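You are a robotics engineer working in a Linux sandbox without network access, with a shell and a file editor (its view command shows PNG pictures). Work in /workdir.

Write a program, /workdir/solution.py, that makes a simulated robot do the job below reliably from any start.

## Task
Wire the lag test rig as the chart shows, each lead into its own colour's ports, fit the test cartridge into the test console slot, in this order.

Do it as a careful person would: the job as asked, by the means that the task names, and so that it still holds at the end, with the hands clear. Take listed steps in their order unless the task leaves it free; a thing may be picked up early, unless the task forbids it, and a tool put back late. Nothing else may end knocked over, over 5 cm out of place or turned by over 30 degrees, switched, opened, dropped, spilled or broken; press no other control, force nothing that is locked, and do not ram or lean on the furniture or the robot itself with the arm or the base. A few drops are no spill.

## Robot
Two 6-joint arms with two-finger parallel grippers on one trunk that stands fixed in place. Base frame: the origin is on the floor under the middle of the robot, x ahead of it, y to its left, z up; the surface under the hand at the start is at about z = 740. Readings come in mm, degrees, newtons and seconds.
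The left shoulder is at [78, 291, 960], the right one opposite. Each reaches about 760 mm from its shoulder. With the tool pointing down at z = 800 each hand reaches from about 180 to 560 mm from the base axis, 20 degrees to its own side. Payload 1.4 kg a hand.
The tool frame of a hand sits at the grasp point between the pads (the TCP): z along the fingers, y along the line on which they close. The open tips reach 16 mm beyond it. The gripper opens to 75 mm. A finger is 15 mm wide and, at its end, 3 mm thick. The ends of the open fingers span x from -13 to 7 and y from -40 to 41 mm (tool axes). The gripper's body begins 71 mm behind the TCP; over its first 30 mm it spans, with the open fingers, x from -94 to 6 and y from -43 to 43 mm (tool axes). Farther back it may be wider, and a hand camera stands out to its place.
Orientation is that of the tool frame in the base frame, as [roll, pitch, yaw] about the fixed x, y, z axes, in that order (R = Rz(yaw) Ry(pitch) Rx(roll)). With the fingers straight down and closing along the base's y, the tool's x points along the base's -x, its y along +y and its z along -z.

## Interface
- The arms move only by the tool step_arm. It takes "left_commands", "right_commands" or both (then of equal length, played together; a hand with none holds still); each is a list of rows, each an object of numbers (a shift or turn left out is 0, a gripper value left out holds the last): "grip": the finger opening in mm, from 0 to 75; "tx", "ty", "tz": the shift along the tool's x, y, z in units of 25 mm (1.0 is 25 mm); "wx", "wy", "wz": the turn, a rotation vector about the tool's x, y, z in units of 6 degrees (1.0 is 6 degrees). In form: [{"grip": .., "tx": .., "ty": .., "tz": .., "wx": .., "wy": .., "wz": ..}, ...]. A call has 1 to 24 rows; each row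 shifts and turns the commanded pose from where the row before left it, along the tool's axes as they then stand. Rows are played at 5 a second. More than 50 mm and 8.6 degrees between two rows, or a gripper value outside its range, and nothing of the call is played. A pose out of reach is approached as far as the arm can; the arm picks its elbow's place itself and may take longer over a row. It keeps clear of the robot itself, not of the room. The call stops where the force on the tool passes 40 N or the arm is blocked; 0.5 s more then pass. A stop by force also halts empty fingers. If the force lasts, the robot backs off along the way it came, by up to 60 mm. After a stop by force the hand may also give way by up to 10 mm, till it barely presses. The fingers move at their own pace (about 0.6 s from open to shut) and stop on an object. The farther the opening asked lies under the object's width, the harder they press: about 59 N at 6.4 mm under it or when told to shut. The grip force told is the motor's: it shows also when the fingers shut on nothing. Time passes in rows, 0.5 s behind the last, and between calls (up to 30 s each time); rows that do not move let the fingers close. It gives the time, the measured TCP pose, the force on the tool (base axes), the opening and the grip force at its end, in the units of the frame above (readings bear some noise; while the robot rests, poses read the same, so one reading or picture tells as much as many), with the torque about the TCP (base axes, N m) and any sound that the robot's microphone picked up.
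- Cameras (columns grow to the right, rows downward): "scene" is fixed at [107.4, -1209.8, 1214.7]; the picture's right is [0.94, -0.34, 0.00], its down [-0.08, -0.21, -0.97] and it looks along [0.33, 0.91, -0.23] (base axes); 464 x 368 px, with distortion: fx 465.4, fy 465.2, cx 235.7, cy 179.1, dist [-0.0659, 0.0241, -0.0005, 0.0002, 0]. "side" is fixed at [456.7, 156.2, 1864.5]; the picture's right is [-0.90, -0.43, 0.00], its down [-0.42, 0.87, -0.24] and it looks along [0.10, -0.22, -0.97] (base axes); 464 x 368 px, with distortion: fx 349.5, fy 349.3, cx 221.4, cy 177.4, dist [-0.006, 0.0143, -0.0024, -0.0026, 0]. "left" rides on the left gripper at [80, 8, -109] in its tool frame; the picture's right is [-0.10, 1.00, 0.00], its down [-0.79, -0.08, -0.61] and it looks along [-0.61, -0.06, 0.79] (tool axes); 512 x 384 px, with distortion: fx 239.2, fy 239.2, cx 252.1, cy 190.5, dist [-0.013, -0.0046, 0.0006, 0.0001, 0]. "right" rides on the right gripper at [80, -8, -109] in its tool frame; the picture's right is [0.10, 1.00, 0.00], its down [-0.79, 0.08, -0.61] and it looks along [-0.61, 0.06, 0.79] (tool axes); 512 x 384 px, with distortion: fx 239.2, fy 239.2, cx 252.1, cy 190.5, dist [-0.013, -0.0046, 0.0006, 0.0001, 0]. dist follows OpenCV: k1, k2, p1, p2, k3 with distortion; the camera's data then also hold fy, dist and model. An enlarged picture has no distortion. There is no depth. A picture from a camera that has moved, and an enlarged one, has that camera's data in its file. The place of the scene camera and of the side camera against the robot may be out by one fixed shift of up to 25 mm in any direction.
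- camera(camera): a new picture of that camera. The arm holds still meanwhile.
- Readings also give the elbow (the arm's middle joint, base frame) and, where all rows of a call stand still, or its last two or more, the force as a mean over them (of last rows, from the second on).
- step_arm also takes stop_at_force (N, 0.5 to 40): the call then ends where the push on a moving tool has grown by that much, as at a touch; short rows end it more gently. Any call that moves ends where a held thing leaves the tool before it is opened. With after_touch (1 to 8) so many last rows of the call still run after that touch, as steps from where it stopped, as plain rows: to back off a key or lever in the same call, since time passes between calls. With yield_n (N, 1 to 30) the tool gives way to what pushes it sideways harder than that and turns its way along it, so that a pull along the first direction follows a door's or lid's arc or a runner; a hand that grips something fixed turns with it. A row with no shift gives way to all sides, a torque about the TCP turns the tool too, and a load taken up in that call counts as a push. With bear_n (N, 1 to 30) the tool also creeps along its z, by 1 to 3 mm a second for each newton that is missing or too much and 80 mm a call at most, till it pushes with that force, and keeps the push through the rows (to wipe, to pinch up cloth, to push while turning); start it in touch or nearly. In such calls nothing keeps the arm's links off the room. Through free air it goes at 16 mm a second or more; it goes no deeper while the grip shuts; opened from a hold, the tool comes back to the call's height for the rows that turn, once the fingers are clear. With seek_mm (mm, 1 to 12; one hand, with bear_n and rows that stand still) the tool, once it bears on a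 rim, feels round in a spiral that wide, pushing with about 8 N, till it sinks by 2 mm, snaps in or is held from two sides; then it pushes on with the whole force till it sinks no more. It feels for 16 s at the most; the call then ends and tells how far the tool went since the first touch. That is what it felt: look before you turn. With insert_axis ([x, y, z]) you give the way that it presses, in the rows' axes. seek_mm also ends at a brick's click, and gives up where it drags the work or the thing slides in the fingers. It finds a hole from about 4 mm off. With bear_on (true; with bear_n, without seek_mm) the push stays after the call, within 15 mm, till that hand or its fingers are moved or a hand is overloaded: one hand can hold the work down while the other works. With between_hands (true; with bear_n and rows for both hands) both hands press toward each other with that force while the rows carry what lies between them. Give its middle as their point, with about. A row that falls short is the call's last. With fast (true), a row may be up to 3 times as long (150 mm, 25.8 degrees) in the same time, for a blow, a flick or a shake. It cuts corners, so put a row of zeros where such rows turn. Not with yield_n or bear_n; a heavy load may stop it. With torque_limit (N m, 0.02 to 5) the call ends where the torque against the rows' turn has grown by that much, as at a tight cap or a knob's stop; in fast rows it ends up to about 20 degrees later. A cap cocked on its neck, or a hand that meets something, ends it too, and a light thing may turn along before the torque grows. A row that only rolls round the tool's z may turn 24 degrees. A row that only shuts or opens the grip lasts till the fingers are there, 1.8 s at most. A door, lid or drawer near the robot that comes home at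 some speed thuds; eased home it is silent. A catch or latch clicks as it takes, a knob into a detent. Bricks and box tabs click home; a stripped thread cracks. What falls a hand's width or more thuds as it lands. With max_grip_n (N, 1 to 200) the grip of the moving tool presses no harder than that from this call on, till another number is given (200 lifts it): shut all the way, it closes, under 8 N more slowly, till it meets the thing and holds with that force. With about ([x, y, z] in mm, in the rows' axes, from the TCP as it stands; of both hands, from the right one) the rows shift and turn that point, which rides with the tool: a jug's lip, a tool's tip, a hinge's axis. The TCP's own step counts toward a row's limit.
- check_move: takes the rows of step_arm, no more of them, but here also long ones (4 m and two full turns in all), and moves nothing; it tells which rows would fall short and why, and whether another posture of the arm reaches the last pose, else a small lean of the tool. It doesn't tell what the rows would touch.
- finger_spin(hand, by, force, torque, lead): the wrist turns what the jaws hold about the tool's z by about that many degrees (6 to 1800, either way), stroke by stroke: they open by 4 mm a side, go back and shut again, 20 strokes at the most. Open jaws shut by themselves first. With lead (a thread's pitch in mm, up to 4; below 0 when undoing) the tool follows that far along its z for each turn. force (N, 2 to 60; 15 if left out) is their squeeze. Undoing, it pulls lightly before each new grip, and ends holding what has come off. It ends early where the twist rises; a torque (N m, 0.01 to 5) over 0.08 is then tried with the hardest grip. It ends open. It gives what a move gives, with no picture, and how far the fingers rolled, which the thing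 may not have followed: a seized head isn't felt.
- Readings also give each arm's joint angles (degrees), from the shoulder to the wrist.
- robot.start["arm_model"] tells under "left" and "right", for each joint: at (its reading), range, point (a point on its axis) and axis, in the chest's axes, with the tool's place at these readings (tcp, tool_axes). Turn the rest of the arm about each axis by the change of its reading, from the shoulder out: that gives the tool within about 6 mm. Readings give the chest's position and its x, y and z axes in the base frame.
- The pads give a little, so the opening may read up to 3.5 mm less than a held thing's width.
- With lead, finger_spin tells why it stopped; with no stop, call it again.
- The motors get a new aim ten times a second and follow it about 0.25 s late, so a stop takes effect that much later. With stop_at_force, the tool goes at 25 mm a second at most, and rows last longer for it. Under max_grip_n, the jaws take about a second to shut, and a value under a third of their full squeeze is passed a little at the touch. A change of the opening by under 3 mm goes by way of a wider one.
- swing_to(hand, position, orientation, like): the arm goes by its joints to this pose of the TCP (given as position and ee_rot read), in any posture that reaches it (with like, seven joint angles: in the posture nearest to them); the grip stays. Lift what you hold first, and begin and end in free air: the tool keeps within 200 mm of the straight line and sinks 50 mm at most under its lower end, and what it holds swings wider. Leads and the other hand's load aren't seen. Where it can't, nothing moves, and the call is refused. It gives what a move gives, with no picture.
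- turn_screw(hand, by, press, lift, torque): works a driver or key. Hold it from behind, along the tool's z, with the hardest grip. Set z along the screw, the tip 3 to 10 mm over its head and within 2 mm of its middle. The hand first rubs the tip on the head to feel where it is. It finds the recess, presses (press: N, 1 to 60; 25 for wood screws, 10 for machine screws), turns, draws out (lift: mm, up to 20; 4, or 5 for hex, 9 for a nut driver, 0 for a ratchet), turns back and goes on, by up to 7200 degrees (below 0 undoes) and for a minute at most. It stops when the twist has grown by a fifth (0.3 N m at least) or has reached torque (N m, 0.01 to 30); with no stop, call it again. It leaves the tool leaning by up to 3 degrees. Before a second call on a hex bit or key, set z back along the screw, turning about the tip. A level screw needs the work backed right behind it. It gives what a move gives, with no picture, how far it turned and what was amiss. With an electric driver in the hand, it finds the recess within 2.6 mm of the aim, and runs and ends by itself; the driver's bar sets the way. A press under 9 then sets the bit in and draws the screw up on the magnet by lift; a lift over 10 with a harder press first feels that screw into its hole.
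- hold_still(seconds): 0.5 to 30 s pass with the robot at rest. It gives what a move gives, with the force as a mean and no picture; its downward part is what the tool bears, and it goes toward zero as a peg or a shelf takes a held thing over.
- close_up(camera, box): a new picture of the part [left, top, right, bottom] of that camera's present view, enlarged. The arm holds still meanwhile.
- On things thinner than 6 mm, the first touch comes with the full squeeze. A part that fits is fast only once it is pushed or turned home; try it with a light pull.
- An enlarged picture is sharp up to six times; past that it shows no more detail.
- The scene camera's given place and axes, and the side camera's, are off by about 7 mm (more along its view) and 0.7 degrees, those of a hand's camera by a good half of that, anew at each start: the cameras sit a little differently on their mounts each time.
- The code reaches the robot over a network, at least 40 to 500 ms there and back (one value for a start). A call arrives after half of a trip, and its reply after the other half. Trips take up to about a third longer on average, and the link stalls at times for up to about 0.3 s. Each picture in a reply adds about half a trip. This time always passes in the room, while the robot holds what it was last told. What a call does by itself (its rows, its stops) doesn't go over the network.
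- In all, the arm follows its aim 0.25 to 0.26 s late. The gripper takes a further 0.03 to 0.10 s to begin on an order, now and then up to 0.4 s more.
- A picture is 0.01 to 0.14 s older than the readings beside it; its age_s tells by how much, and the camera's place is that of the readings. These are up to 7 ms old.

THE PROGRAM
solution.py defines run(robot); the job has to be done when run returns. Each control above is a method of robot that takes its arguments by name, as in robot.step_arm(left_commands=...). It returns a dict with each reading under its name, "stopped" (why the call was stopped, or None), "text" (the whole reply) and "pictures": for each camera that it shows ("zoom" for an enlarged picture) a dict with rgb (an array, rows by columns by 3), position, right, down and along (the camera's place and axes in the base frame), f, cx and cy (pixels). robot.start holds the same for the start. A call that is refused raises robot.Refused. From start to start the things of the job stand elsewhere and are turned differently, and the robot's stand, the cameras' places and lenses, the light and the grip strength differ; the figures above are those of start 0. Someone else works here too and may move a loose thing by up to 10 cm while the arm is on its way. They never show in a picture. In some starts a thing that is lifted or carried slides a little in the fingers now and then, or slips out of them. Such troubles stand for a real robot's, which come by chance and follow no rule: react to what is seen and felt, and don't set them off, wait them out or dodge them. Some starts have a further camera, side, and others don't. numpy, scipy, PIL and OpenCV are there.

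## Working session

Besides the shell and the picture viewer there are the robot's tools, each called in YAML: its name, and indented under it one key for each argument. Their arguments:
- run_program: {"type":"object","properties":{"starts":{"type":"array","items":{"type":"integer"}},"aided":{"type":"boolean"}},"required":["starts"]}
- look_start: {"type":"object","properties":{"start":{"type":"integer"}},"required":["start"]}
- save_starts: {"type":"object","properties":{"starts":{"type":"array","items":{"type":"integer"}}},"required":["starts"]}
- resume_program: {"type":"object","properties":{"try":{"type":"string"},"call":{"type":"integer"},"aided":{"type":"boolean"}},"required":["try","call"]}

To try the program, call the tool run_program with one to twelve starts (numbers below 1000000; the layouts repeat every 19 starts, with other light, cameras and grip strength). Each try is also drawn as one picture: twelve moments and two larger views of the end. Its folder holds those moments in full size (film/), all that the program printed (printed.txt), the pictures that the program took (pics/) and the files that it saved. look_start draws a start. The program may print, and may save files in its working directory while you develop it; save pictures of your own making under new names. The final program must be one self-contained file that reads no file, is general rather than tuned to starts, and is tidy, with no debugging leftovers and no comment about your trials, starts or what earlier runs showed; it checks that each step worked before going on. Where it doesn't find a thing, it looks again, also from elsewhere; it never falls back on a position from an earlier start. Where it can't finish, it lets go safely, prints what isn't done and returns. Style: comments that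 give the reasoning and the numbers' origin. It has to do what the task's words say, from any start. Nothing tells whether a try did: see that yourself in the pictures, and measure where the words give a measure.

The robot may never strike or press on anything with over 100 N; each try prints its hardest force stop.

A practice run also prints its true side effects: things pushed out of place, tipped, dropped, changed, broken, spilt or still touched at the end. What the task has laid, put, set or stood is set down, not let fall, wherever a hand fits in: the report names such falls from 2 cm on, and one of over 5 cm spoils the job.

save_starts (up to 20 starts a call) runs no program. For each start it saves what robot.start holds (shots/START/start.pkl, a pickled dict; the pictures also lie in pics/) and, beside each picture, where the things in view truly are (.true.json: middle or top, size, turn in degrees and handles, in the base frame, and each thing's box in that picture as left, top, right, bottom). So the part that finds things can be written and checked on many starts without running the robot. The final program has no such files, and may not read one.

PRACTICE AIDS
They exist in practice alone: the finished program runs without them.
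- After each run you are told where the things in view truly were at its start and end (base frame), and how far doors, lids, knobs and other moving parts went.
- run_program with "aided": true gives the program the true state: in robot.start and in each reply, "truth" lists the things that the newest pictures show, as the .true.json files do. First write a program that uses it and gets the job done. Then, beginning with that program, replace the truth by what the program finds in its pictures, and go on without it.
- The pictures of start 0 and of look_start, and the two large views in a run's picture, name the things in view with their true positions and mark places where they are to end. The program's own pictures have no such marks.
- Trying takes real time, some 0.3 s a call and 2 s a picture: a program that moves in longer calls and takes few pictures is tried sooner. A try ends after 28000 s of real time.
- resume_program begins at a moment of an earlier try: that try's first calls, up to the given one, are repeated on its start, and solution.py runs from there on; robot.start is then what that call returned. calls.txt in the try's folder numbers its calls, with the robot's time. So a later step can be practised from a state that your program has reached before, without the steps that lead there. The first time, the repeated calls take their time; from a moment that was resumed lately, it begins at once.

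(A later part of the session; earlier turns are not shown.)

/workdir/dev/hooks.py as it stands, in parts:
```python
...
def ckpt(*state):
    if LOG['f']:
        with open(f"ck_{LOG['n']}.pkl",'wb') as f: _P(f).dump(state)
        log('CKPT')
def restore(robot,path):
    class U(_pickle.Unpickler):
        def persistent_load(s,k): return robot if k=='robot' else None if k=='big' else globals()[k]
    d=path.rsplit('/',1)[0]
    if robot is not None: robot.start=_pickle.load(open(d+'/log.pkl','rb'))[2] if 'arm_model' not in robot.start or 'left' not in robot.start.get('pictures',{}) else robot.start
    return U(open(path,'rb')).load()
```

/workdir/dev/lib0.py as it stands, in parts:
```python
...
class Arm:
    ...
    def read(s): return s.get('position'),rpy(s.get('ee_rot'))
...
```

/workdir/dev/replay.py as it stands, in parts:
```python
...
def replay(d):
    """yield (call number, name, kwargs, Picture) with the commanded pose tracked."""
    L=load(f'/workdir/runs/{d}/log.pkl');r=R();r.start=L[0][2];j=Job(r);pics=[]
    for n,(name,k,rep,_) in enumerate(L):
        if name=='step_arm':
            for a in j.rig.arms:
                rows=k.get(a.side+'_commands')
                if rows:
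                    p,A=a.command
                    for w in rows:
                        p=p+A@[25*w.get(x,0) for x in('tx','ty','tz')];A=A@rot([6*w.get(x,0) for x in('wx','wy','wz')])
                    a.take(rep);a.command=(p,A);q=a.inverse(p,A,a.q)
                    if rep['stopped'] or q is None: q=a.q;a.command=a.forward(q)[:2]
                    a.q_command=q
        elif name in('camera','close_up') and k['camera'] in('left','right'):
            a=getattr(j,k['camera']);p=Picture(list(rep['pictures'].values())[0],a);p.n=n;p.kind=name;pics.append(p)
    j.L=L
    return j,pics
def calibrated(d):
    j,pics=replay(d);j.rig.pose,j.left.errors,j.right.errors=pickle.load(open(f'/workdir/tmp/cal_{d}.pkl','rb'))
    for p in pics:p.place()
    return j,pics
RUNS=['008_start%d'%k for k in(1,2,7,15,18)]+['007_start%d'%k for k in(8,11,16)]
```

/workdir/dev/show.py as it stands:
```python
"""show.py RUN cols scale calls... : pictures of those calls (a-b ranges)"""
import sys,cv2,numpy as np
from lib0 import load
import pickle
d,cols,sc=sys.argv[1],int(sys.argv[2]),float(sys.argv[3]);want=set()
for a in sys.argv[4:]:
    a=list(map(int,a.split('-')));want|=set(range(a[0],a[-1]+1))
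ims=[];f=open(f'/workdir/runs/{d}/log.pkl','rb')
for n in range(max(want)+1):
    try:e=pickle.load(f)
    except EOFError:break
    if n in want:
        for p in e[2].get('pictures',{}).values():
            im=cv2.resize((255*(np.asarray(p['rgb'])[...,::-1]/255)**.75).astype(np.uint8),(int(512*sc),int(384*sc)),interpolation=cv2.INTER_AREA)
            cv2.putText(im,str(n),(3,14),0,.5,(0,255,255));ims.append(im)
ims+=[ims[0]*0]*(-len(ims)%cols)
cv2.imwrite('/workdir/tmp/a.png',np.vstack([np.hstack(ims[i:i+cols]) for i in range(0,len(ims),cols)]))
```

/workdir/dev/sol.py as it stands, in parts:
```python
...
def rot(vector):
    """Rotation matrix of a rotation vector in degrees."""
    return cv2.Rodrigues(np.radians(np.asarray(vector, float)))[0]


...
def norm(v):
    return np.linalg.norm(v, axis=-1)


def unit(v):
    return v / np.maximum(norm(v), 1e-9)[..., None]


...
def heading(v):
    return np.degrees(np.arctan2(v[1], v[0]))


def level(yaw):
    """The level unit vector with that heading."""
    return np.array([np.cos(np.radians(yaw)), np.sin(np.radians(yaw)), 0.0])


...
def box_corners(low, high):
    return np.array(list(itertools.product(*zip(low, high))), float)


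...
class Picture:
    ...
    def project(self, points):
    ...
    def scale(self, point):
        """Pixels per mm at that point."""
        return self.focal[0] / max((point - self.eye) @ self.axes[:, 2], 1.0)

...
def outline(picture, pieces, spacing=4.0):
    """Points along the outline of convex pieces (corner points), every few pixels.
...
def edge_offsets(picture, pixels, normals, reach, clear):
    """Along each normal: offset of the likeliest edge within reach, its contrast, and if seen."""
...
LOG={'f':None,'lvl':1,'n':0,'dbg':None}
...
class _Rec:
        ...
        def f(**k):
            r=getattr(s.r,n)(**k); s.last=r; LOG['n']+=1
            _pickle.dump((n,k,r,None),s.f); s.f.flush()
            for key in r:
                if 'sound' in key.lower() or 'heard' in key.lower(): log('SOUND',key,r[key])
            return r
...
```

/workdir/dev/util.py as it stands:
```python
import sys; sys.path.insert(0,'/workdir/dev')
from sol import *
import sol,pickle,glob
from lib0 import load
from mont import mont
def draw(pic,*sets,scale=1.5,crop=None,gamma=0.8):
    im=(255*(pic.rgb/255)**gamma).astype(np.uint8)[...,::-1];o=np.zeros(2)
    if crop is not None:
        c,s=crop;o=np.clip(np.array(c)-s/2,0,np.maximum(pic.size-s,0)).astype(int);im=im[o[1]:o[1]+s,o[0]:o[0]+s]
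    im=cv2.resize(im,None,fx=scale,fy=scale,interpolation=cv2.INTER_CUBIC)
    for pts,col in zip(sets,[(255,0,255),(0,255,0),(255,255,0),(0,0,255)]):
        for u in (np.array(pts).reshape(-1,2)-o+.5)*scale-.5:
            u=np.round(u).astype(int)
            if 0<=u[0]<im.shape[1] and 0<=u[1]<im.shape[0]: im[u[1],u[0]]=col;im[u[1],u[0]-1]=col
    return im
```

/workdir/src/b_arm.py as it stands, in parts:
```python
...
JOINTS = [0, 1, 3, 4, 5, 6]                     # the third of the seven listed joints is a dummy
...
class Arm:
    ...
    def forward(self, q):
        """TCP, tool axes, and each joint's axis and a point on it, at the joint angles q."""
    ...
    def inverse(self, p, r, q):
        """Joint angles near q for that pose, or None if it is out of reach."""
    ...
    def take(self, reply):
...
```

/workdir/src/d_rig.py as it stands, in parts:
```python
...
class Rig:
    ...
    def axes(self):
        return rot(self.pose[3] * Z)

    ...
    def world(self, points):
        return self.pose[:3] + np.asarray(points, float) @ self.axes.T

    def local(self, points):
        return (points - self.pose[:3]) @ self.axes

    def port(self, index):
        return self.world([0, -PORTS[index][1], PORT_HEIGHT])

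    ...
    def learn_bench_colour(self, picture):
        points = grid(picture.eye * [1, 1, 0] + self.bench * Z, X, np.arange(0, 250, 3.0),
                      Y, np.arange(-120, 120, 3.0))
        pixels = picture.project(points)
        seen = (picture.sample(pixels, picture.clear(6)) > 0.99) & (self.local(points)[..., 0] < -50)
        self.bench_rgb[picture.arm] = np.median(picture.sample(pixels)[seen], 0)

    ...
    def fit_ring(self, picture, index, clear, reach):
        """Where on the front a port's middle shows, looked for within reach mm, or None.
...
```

```bash
cd /workdir/dev; cat > recal.py <<'EOF'
from replay import *
sol.LOG['lvl']=0
for d in RUNS[:5]:
    j,pics=calibrated(d);rig=j.rig
    for a in rig.arms: rig.learn_bench_colour([p for p in pics if p.arm is a][0])
    rig.sightings=[]
    out=[]
    W=[p for p in pics if p.kind=='camera' and p.arm is j.left]
    S=[]
    for p in W:
        clear=p.clear(3);f={}
        for i in range(14):
            s=rig.port(i)-p.eye
            if unit(s)@rig.axes[:,0]>.45 and norm(s)<480 and np.all(abs(p.project(rig.port(i))/p.size-.5)<.5):
                at=rig.fit_ring(p,i,clear,3.)
                if at is not None:f[i]=p.project(at)
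        if f:S.append((p,f))
        print(p.n,len(f),np.mean([u-p.project(rig.port(i)) for i,u in f.items()],0) if f else '',end='; ')
    print();print(d,j.left.errors,rig.pose)
EOF
python3 recal.py; python3 show.py 008_start15 2 1.6 56 59
```

```text
32 7 [-1.87 -1.13]; 34 8 [-2.16 -1.3 ]; 36 5 [-4.21 -1.23]; 38 8 [1.17 0.32]; 40 7 [2.43 0.1 ]; 42 6 [1.81 0.46]; 44 2 [-1.75  0.77]; 46 0 ; 49 0 ; 52 5 [0.72 1.43]; 56 3 [-3.02  0.16]; 59 0 ; 
008_start1 [ 0.23  0.04  0.54 -2.01  0.62 -1.87 -1.68  0.28  0.92 -0.44 -0.15  0.12 -0.73  4.61 -0.93] [556.   344.48 737.7   -0.02]
32 9 [-1.46 -1.45]; 34 8 [-2.13 -1.26]; 36 3 [-4.57 -0.74]; 38 9 [1.18 0.04]; 40 6 [3.05 0.13]; 42 5 [1.91 0.24]; 44 2 [-1.95  1.1 ]; 46 0 ; 49 0 ; 52 2 [2.38 0.62]; 56 3 [-2.47  1.19]; 59 0 ; 
008_start2 [-0.    0.22  0.32 -3.86 -0.61  1.93  1.3  -2.05  0.51 -0.27 -0.54 -0.06 -0.25 -5.13 -0.3 ] [557.76 338.4  737.53  -0.15]
19 10 [-1.4  -1.13]; 21 10 [-1.65 -1.22]; 23 5 [-4.12 -1.29]; 25 8 [0.92 0.62]; 27 7 [ 2.86 -0.22]; 29 7 [1.66 0.18]; 31 2 [-1.61  1.2 ]; 33 0 ; 36 0 ; 39 7 [1.08 1.18]; 43 2 [-4.07  0.91]; 46 0 ; 
008_start7 [-0.07  0.56  0.48 -0.41  0.42  2.21  0.59 -0.53 -2.64 -0.09 -0.08 -0.04  0.12  1.57  0.66] [554.23 390.14 735.47   0.31]
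19 10 [-1.55 -1.32]; 21 8 [-2.13 -1.24]; 23 4 [-4.63 -1.47]; 25 8 [1.08 0.83]; 27 7 [ 1.01 -0.67]; 29 7 [1.53 0.35]; 31 2 [-1.5   1.88]; 43 7 [1.42 0.02]; 46 6 [0.59 0.8 ]; 49 0 ; 52 4 [0.69 1.63]; 56 0 ; 59 0 ; 
008_start15 [-0.11 -0.02  0.35  2.52 -0.3   2.38 -1.74 -1.69 -0.84  0.19 -0.07 -0.06 -1.01 -1.87 -0.39] [555.62 387.59 737.77   0.35]
19 8 [-1.67 -0.97]; 21 7 [-2.07 -1.43]; 23 5 [-4.14 -1.36]; 25 8 [1.04 0.4 ]; 27 7 [ 1.98 -0.44]; 29 6 [1.91 0.67]; 31 2 [-1.78  0.66]; 33 0 ; 36 0 ; 39 4 [1.14 1.34]; 43 3 [-3.25  0.21]; 46 0 ; 
008_start18 [ 0.38 -0.28  0.25 -0.71  2.41 -2.05 -0.44 -0.51 -1.15  0.23 -0.11  0.1  -0.6   0.24 -2.01] [554.78 341.12 737.89   0.36]
```

View /workdir/tmp/a.png

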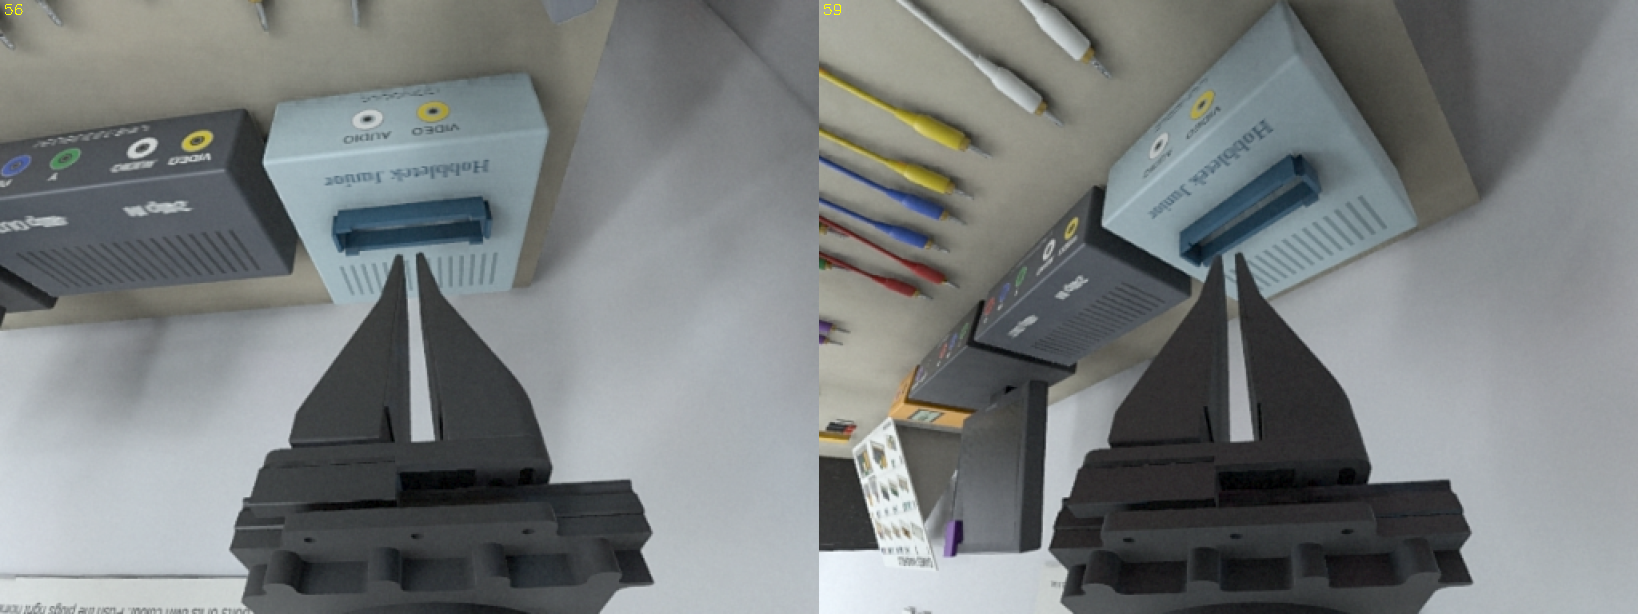

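```bash
cd /workdir/dev; python3 - <<'EOF'
s=open('replay.py').read()
s=s.replace('''a.take(rep);a.command=(p,A);q=a.inverse(p,A,a.q)
                    if rep['stopped'] or q is None: q=a.q;a.command=a.forward(q)[:2]
                    a.q_command=q''','''a.command=(p,A);q0=np.array(rep[a.side+'_joint angles'])[JOINTS];q=a.inverse(p,A,q0)
                    if rep['stopped'] or q is None: q=q0;a.command=a.forward(q)[:2]
                    a.q_command=q;a.take(rep)''')
open('replay.py','w').write(s)
EOF
python3 recal.py | grep -v 008; python3 tune_cart.py
```

```text
32 10 [-0.81 -0.07]; 34 9 [-0.05  0.39]; 36 12 [0.07 0.02]; 38 8 [-0.2   0.04]; 40 7 [-2.13  0.07]; 42 8 [ 0.01 -0.04]; 44 2 [-0.35 -0.48]; 46 6 [-0.06  0.1 ]; 49 0 ; 52 7 [-0.42  0.23]; 56 3 [0.06 0.37]; 59 0 ; 
32 10 [-0.33 -0.13]; 34 9 [0.18 0.32]; 36 12 [-0.26  0.4 ]; 38 9 [-0.14 -0.46]; 40 7 [-0.12  0.34]; 42 8 [ 0.13 -0.2 ]; 44 2 [-0.35  0.52]; 46 6 [ 0.22 -0.08]; 49 0 ; 52 7 [0.43 0.07]; 56 3 [0.65 1.51]; 59 0 ; 
19 12 [-0.36  0.07]; 21 9 [-0.33  0.13]; 23 12 [0.09 0.35]; 25 8 [ 0.28 -0.08]; 27 7 [-0.23  0.16]; 29 8 [0.17 0.04]; 31 2 [-0.47 -0.26]; 33 6 [ 0.18 -0.23]; 36 0 ; 39 7 [-0.01 -0.13]; 43 3 [0.1 0.2]; 46 0 ; 
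19 12 [-0.55 -0.11]; 21 9 [-0.81 -0.29]; 23 12 [-0.31  0.03]; 25 8 [0.45 0.16]; 27 7 [-0.67  0.14]; 29 8 [-0.21 -0.04]; 31 2 [-0.41  0.44]; 43 6 [-3.35  0.35]; 46 6 [-0.61 -0.38]; 49 0 ; 52 6 [-0.37  0.36]; 56 3 [-0.82  0.18]; 59 0 ; 
19 10 [-0.52  0.09]; 21 9 [-0.1   0.05]; 23 12 [ 0.26 -0.19]; 25 9 [ 0.02 -0.05]; 27 7 [-1.73  0.42]; 29 8 [0.25 0.29]; 31 2 [-0.44 -0.88]; 33 6 [-0.59 -0.14]; 36 0 ; 39 7 [-0.01  0.34]; 43 3 [-0.22  0.33]; 46 0 ; 
front foot L [42.33 25.14 53.02]
front foot R [ 42.78 -62.71  51.99]
front top outer L [44.71 25.44 67.15]
front top inner L [46.   25.32 67.92]
end foot L [46.19 29.11 53.14]
end top outer far L [63.49 29.   68.64]
back top outer L [67.29 25.04 68.54]
back top outer L2 [67.81 16.62 68.02]
back top outer R [ 65.13 -61.72  69.65]
end top outer far R [ 64.91 -67.16  66.82]
front tab R inner [ 45.02 -54.21  68.46]
back wall foot L [56.34 23.33 59.91]
label a [-93.98   9.76  40.2 ]
label b [-165.49   15.33   44.8 ]
label c [-166.84   21.52   59.96]
label d [-92.89  16.99  52.81]
top back 1 [-86.95  26.95  64.76]
top back 2 [-170.16   35.67   69.1 ]
bar [-98.19  11.96  48.45]
bar2 [-153.69   21.03   58.29]
[-88.45  12.84   0.  ] [-174.38   25.8     0.  ]
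```

```bash
cd /workdir/dev; cat > tune_cart2.py <<'EOF'
from replay import *
import sys
BALL=unit(np.array([v for v in itertools.product((-1,0,1),repeat=3) if any(v)],float))
def cart(D):
    L,T,H,r,lx,l0,l1,bx0,bx1,b0,b1=D
    body=(box_corners((-L/2+r,-T/2+r,r),(L/2-r,T/2-r,H-r))[:,None]+r*BALL).reshape(-1,3)
    return [[body],[box_corners((-lx,-T/2,l0),(lx,-T/2-.01,l1))],[box_corners((bx0,-T/2,b0),(bx1,-T/2-.01,b1))]]
def slot(D):
    l,w,t,h,hl,tab=D
    P=[]
    for s in(-1,1):
        P+=[box_corners((-l,s*w,0),(l,s*(w+t),hl)),box_corners((s*l,-w,0),(s*(l+t),w,h))]+[box_corners((e*(l-tab),s*w,0),(e*l,s*(w+t),h)) for e in(-1,1)]
    return [P]
def bundle(model,D,sD,groups,sp,free_cam):
    # groups: (pics, pose[x,y,z,yaw]) ; each picture has own small shift
    D=np.array(D,float);D0=D.copy();nP=sum(len(g[0]) for g in groups)
    x=np.r_[D,np.concatenate([g[1] for g in groups]),np.zeros(4*nP)];x0=x.copy();S=np.r_[sD,sp*len(groups),free_cam*nP];n=len(D)
    for reach in (5,4,3,2,1.5,1,.7,.5,.5):
        N=np.diag(S**-2.);b=(x0-x)/S**2;k=0;ims=[]
        for gi,(pics,_) in enumerate(groups):
            for p in pics:
                idx=np.r_[np.arange(n),n+4*gi+np.arange(4),n+4*len(groups)+4*k+np.arange(4)];k+=1
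                def pieces(v):
                    pose=v[n:n+4]+v[n+4:];return [[pose[:3]+q@rot(pose[3]*Z).T for q in grp] for grp in model(v[:n])]
                def pts(v,sp=3.):
                    o=[outline(p,g,sp) for g in pieces(v)];return [(p.project(a),b_) for a,b_,_ in o]
                base=pts(x[idx]);px=np.vstack([a for a,_ in base]);nm=np.vstack([a for _,a in base])
                w=max(2,reach*p.scale(x[idx][n:n+3]));off,con,seen=edge_offsets(p,px,nm,w,p.clear(2))
                J=[]
                for e in np.eye(len(idx)):
                    col=[]
                    for (a,nn),(a2,n2) in zip(base,pts(x[idx]+.2*e,1.)):
                        i=cKDTree(a2).query(a)[1];col.append(((a2[i]-a)*nn).sum(1)/.2*((n2[i]*nn).sum(1)>.99))
                    J.append(np.concatenate(col))
                J=np.array(J).T;W=seen*np.tanh(con)**2/(1+(off/(.5*w))**2)**2/w
                N[np.ix_(idx,idx)]+=J.T*W@J;b[idx]+=J.T@(W*off);ims.append(draw(p,px,scale=.85))
        x=x+np.linalg.solve(N,b)
    print('dims',x[:n],np.sqrt(np.diag(np.linalg.inv(N)))[:n]);print(x[n+4*len(groups):].reshape(len(groups),-1))
    ims+=[ims[0]*0]*(-len(ims)%4);cv2.imwrite('/workdir/tmp/a.png',np.vstack([np.hstack(ims[i:i+4]) for i in range(0,len(ims),4)]))
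    return x[n:n+4*len(groups)].reshape(-1,4)
def bars(p,rig):
    hsv=cv2.cvtColor(p.rgb/255,cv2.COLOR_RGB2HSV);o=[]
    for h in(305,180):
        m=(abs(hsv[...,0]-h)<15)&(hsv[...,1]>.4);l,n=ndimage.label(m);k=np.argmax(np.bincount(l.ravel())[1:])+1;px=np.argwhere(l==k).mean(0)[::-1]
        d=p.axes@np.r_[(px-p.centre)/p.focal,1];o.append(p.eye+d*(rig.bench+49-p.eye[2])/d[2])
    yaw=heading(o[0]-o[1]);return np.r_[((o[0]+o[1])/2+8*level(yaw+90))[:2],rig.bench,yaw]
J=[calibrated(d) for d in RUNS[:5]]
if sys.argv[1]=='c':
    G=[]
    for j,pics in J:
        P=[p for p in pics if p.kind=='close_up'][-5:-2];G.append((P,bars(P[1],j.rig)))
    r=bundle(cart,[87,16,62,2,36,36,56,-23,32,44,54],[3]*11,G,[5,5,.3,5],[1,1,.3,.5])
else:
    G=[([p for p in pics if p.kind=='close_up'][-2:],np.r_[j.rig.world([54,-18,54]),90]) for j,pics in J]
    r=bundle(slot,[44,9,4,15,12,8],[3]*6,G,[5,5,5,2],[.7,.7,.3,.5])
for (j,_),v in zip(J,r):print(j.rig.local(v[:3]),v[3]-j.rig.pose[3])
EOF
python3 tune_cart2.py s; cp ../tmp/a.png ../tmp/b.png; python3 tune_cart2.py c
```

```text
dims [43.6   8.28  4.04 16.12 13.13  8.43] [0.04 0.02 0.04 0.06 0.05 0.09]
[[-0.23  0.17 -0.04  0.04  0.23 -0.17  0.03 -0.04]
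 [-0.42  0.48 -0.5  -0.    0.44 -0.48  0.49 -0.  ]
 [ 0.29  0.3  -0.11  0.05 -0.29 -0.3   0.1  -0.03]
 [-0.4  -0.04 -0.24 -0.02  0.4   0.03  0.24  0.03]
 [-0.29  0.13 -0.11  0.06  0.28 -0.13  0.11 -0.04]]
[ 54.22 -17.92  52.76] 90.04028055831799
[ 55.43 -17.81  53.3 ] 90.10945990862847
[ 53.82 -18.03  52.38] 89.99621263060284
[ 54.27 -18.57  52.95] 89.81335361599415
[ 53.4  -17.98  54.1 ] 90.01066176445379
dims [ 86.15  17.08  66.12   3.59  35.24  40.74  58.   -23.    31.89  44.72  57.98] [0.2  0.08 0.35 0.24 0.13 0.25 0.23 0.18 0.21 0.24 0.23]
[[-0.78  0.31 -0.05  0.13 -0.03 -0.48 -0.11 -0.29  0.86  0.17  0.08  0.16]
 [ 0.65  0.02  0.12 -0.17  0.09  0.71  0.12 -0.27 -0.67 -0.81 -0.14  0.44]
 [-0.12  0.11  0.06 -0.02 -0.4  -0.04  0.07 -0.27  0.55 -0.11 -0.01  0.29]
 [-0.25  0.25 -0.02  0.3   0.29 -0.45 -0.08  0.18 -0.02  0.19  0.05 -0.48]
 [-0.05  0.64  0.04  0.15 -0.29 -1.03 -0.13  0.1   0.41  0.39  0.06 -0.25]]
[-175.55    3.84   -0.09] 24.69494175909902
[-195.07   26.78    0.1 ] -6.6050158108427155
[-128.7    25.53    0.12] -7.909687142766832
[-92.85  39.8   -0.05] 15.515249189931367
[-195.7    27.81   -0.03] -2.3212296216748527
```

View /workdir/tmp/a.png

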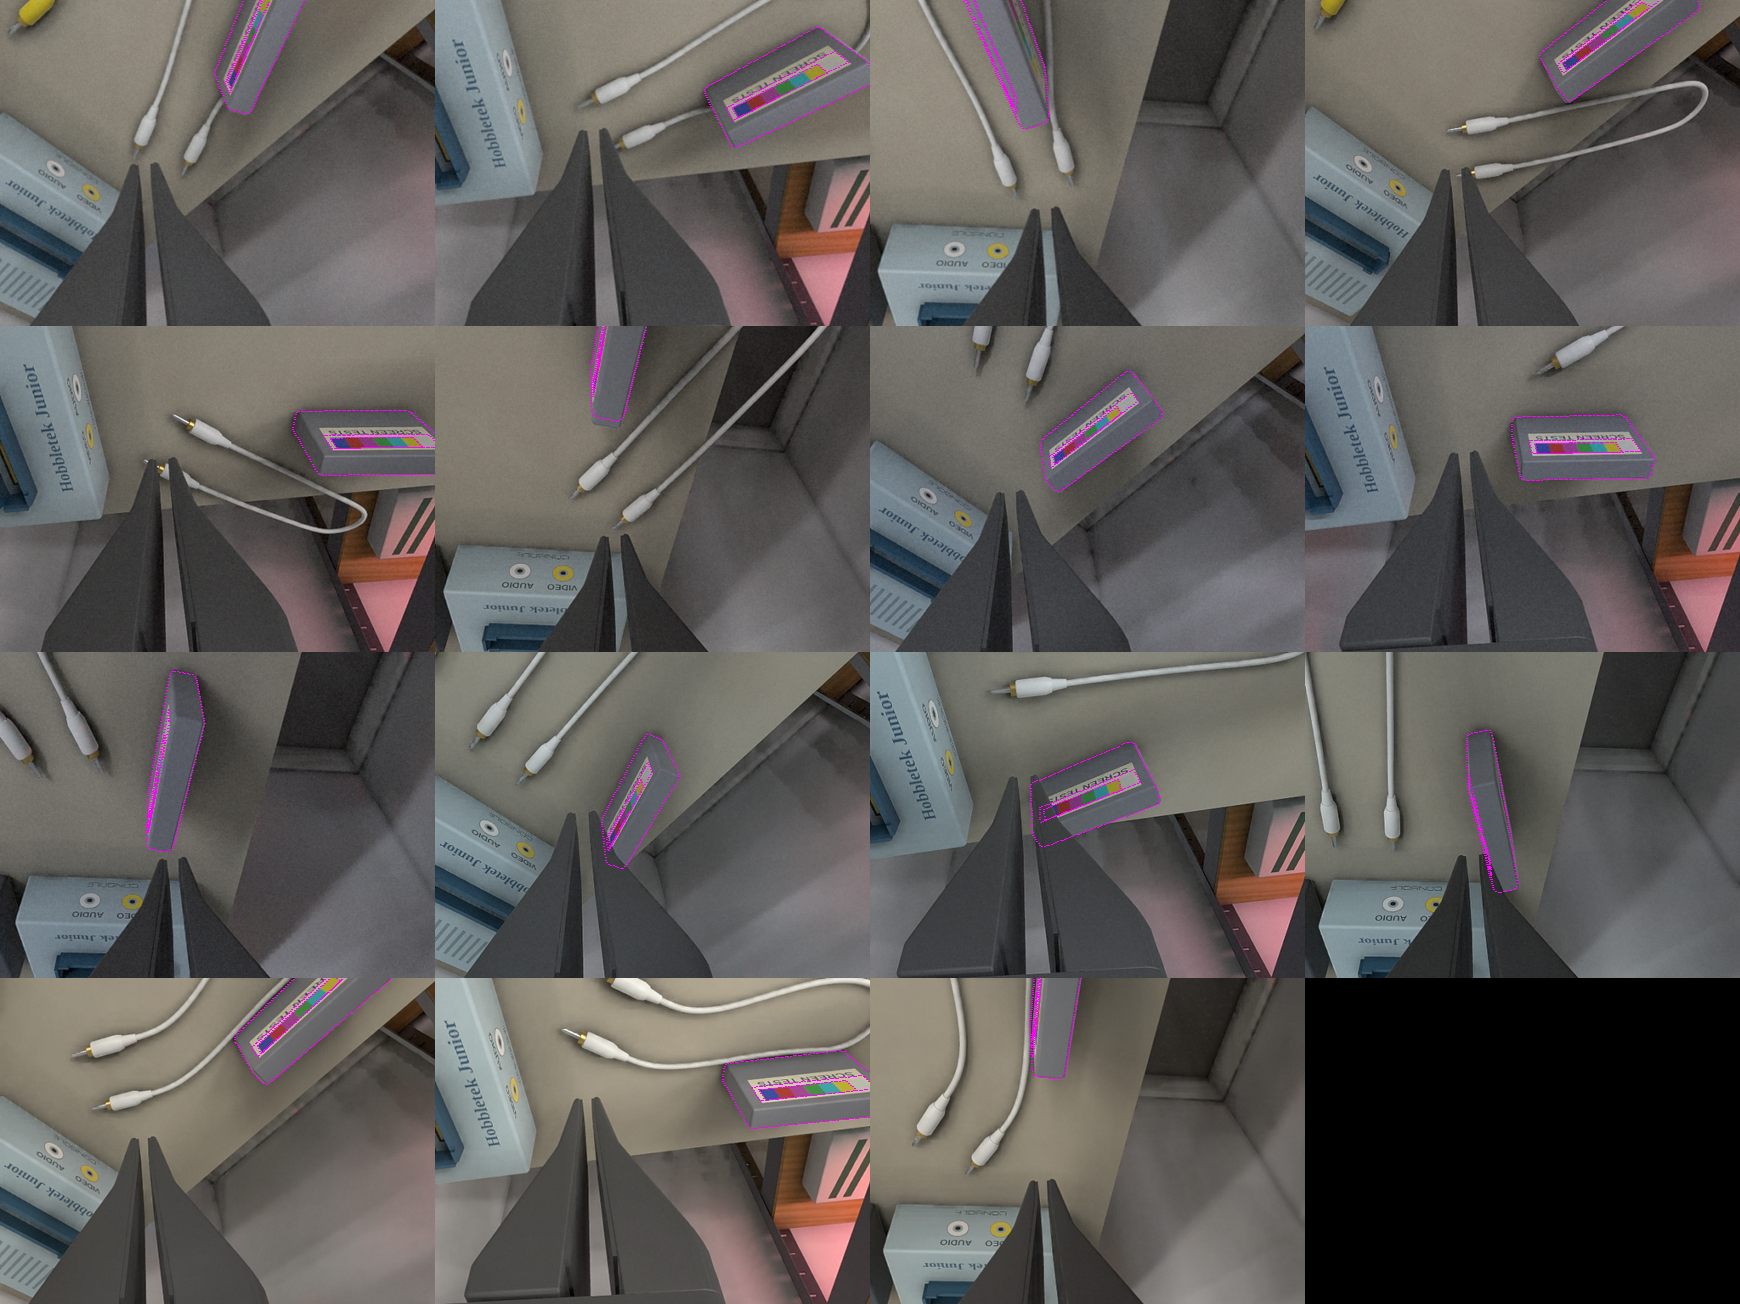

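```bash
cd /workdir/dev; sed -i 's/\[87,16,62,2,36,36,56,-23,32,44,54\],\[3\]\*11/[86,16,66,1.5,35.5,32,60.5,-23,32,45,58],[1,.3,1,.1]+[.5]*7/; s/for reach in (5,4,3,2,1.5,1,.7,.5,.5)/for reach in (2,2,1.5,1.5,1,1,.7,.5,.5)/' tune_cart2.py; python3 - <<'EOF'
s=open('tune_cart2.py').read()
s=s.replace("G.append((P,bars(P[1],j.rig)))","v=[(-175.5,3.8,24.7),(-195,26.8,-6.6),(-128.7,25.5,-7.9),(-92.85,39.8,15.5),(-195.7,27.8,-2.3)][len(G)];G.append((P[:2] if not G else P,np.r_[j.rig.world([v[0],v[1],0]),v[2]+j.rig.pose[3]]))")
s=s.replace(".reshape(len(groups),-1))",".reshape(-1,4).std(0))").replace("ims.append(draw(p,px,scale=.85))","ims.append(draw(p,px,scale=1.8,crop=(px.mean(0),240)))").replace("    ims+=[ims[0]*0]","    ims=ims[:8];ims+=[ims[0]*0]")
open('tune_cart2.py','w').write(s)
EOF
python3 tune_cart2.py c
```

```text
dims [ 85.47  15.95  66.61   1.57  35.36  30.48  60.92 -23.12  31.99  44.77  58.09] [0.19 0.08 0.23 0.09 0.11 0.2  0.17 0.16 0.19 0.19 0.17]
[0.37 0.25 0.08 0.19]
[-175.88    3.4    -0.27] 24.546335689903003
[-194.32   26.21    0.26] -6.679884744117645
[-128.99   25.08   -0.05] -7.963537532741134
[-92.79  39.85  -0.02] 15.643143195091303
[-196.27   27.61    0.07] -2.3147047096555364
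```

View /workdir/tmp/a.png

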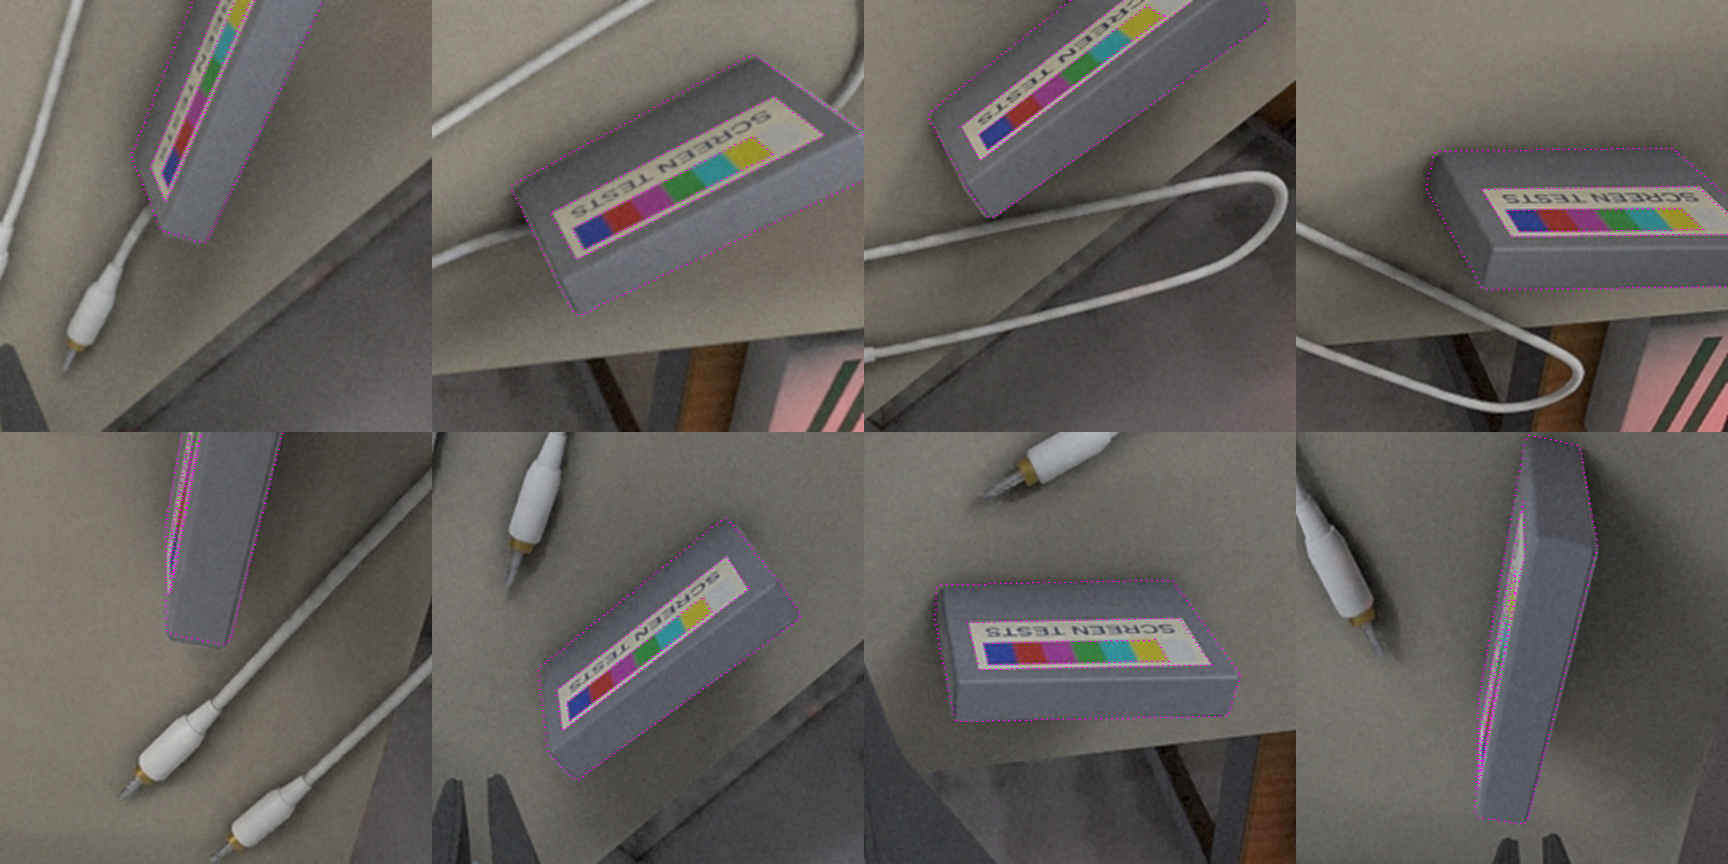

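```bash
cd /workdir
cd dev; cat > t8.py <<'EOF'
from replay import *
rows=[]
for d,n,pts in (('008_start1',18,dict(black=(299,75),black2=(369,70),bcab=(368,20),shadow=(190,150),purple=(290,270),pin=(304,110),lcd=(430,345),finger=(430,370))),
  ('008_start15',34,dict(white=(188,262),wcab=(205,100),cart=(372,250),cart2=(340,200),floor=(470,300),cons=(280,370),yel=(110,243),shadow=(380,180))),
  ('008_start1',53,dict(white=(157,200),wcab=(211,90),wcab2=(118,100),cart=(165,90),shadow=(196,60),floor=(400,250))),
  ('008_start7',40,dict(white=(97,100),cart=(200,150),shadow=(240,130),shadow2=(122,135),floor=(400,250)))):
    j,pics=calibrated(d);p=[p for p in pics if p.n==n][0];b=p.rgb/j.rig.bench_rgb[p.arm]
    print(d,n,j.rig.bench_rgb[p.arm],'median',np.median(b.reshape(-1,3),0))
    print('  ',{k:str(b[y-1:y+2,x-1:x+2].mean((0,1))) for k,(x,y) in pts.items()})
EOF
python3 t8.py
```

```text
008_start1 18 [123.75 114.14 102.83] median [1.2  1.22 1.19]
   {'black': '[0.32 0.35 0.4 ]', 'black2': '[0.35 0.38 0.43]', 'bcab': '[0.32 0.33 0.36]', 'shadow': '[1.15 1.17 1.13]', 'purple': '[0.74 0.46 1.22]', 'pin': '[0.85 0.9  0.99]', 'lcd': '[0.44 0.48 0.53]', 'finger': '[0.45 0.48 0.54]'}
008_start15 34 [127.68 126.1  109.67] median [0.63 0.65 0.69]
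   {'white': '[1.16 1.21 1.41]', 'wcab': '[0.59 0.62 0.67]', 'cart': '[0.53 0.56 0.7 ]', 'cart2': '[0.46 0.49 0.57]', 'floor': '[0.49 0.5  0.59]', 'cons': '[0.63 0.76 0.91]', 'yel': '[1.19 1.1  0.25]', 'shadow': '[0.57 0.57 0.6 ]'}
008_start1 53 [143.09 136.42 119.47] median [0.61 0.62 0.67]
   {'white': '[1.21 1.27 1.45]', 'wcab': '[0.64 0.68 0.77]', 'wcab2': '[0.53 0.53 0.59]', 'cart': '[0.64 0.68 0.84]', 'shadow': '[0.44 0.44 0.5 ]', 'floor': '[0.44 0.47 0.52]'}
008_start7 40 [98.33 95.28 87.32] median [0.69 0.72 0.78]
   {'white': '[1.3  1.37 1.53]', 'cart': '[0.66 0.72 0.88]', 'shadow': '[0.4  0.41 0.4 ]', 'shadow2': '[0.61 0.61 0.63]', 'floor': '[0.55 0.55 0.63]'}
```

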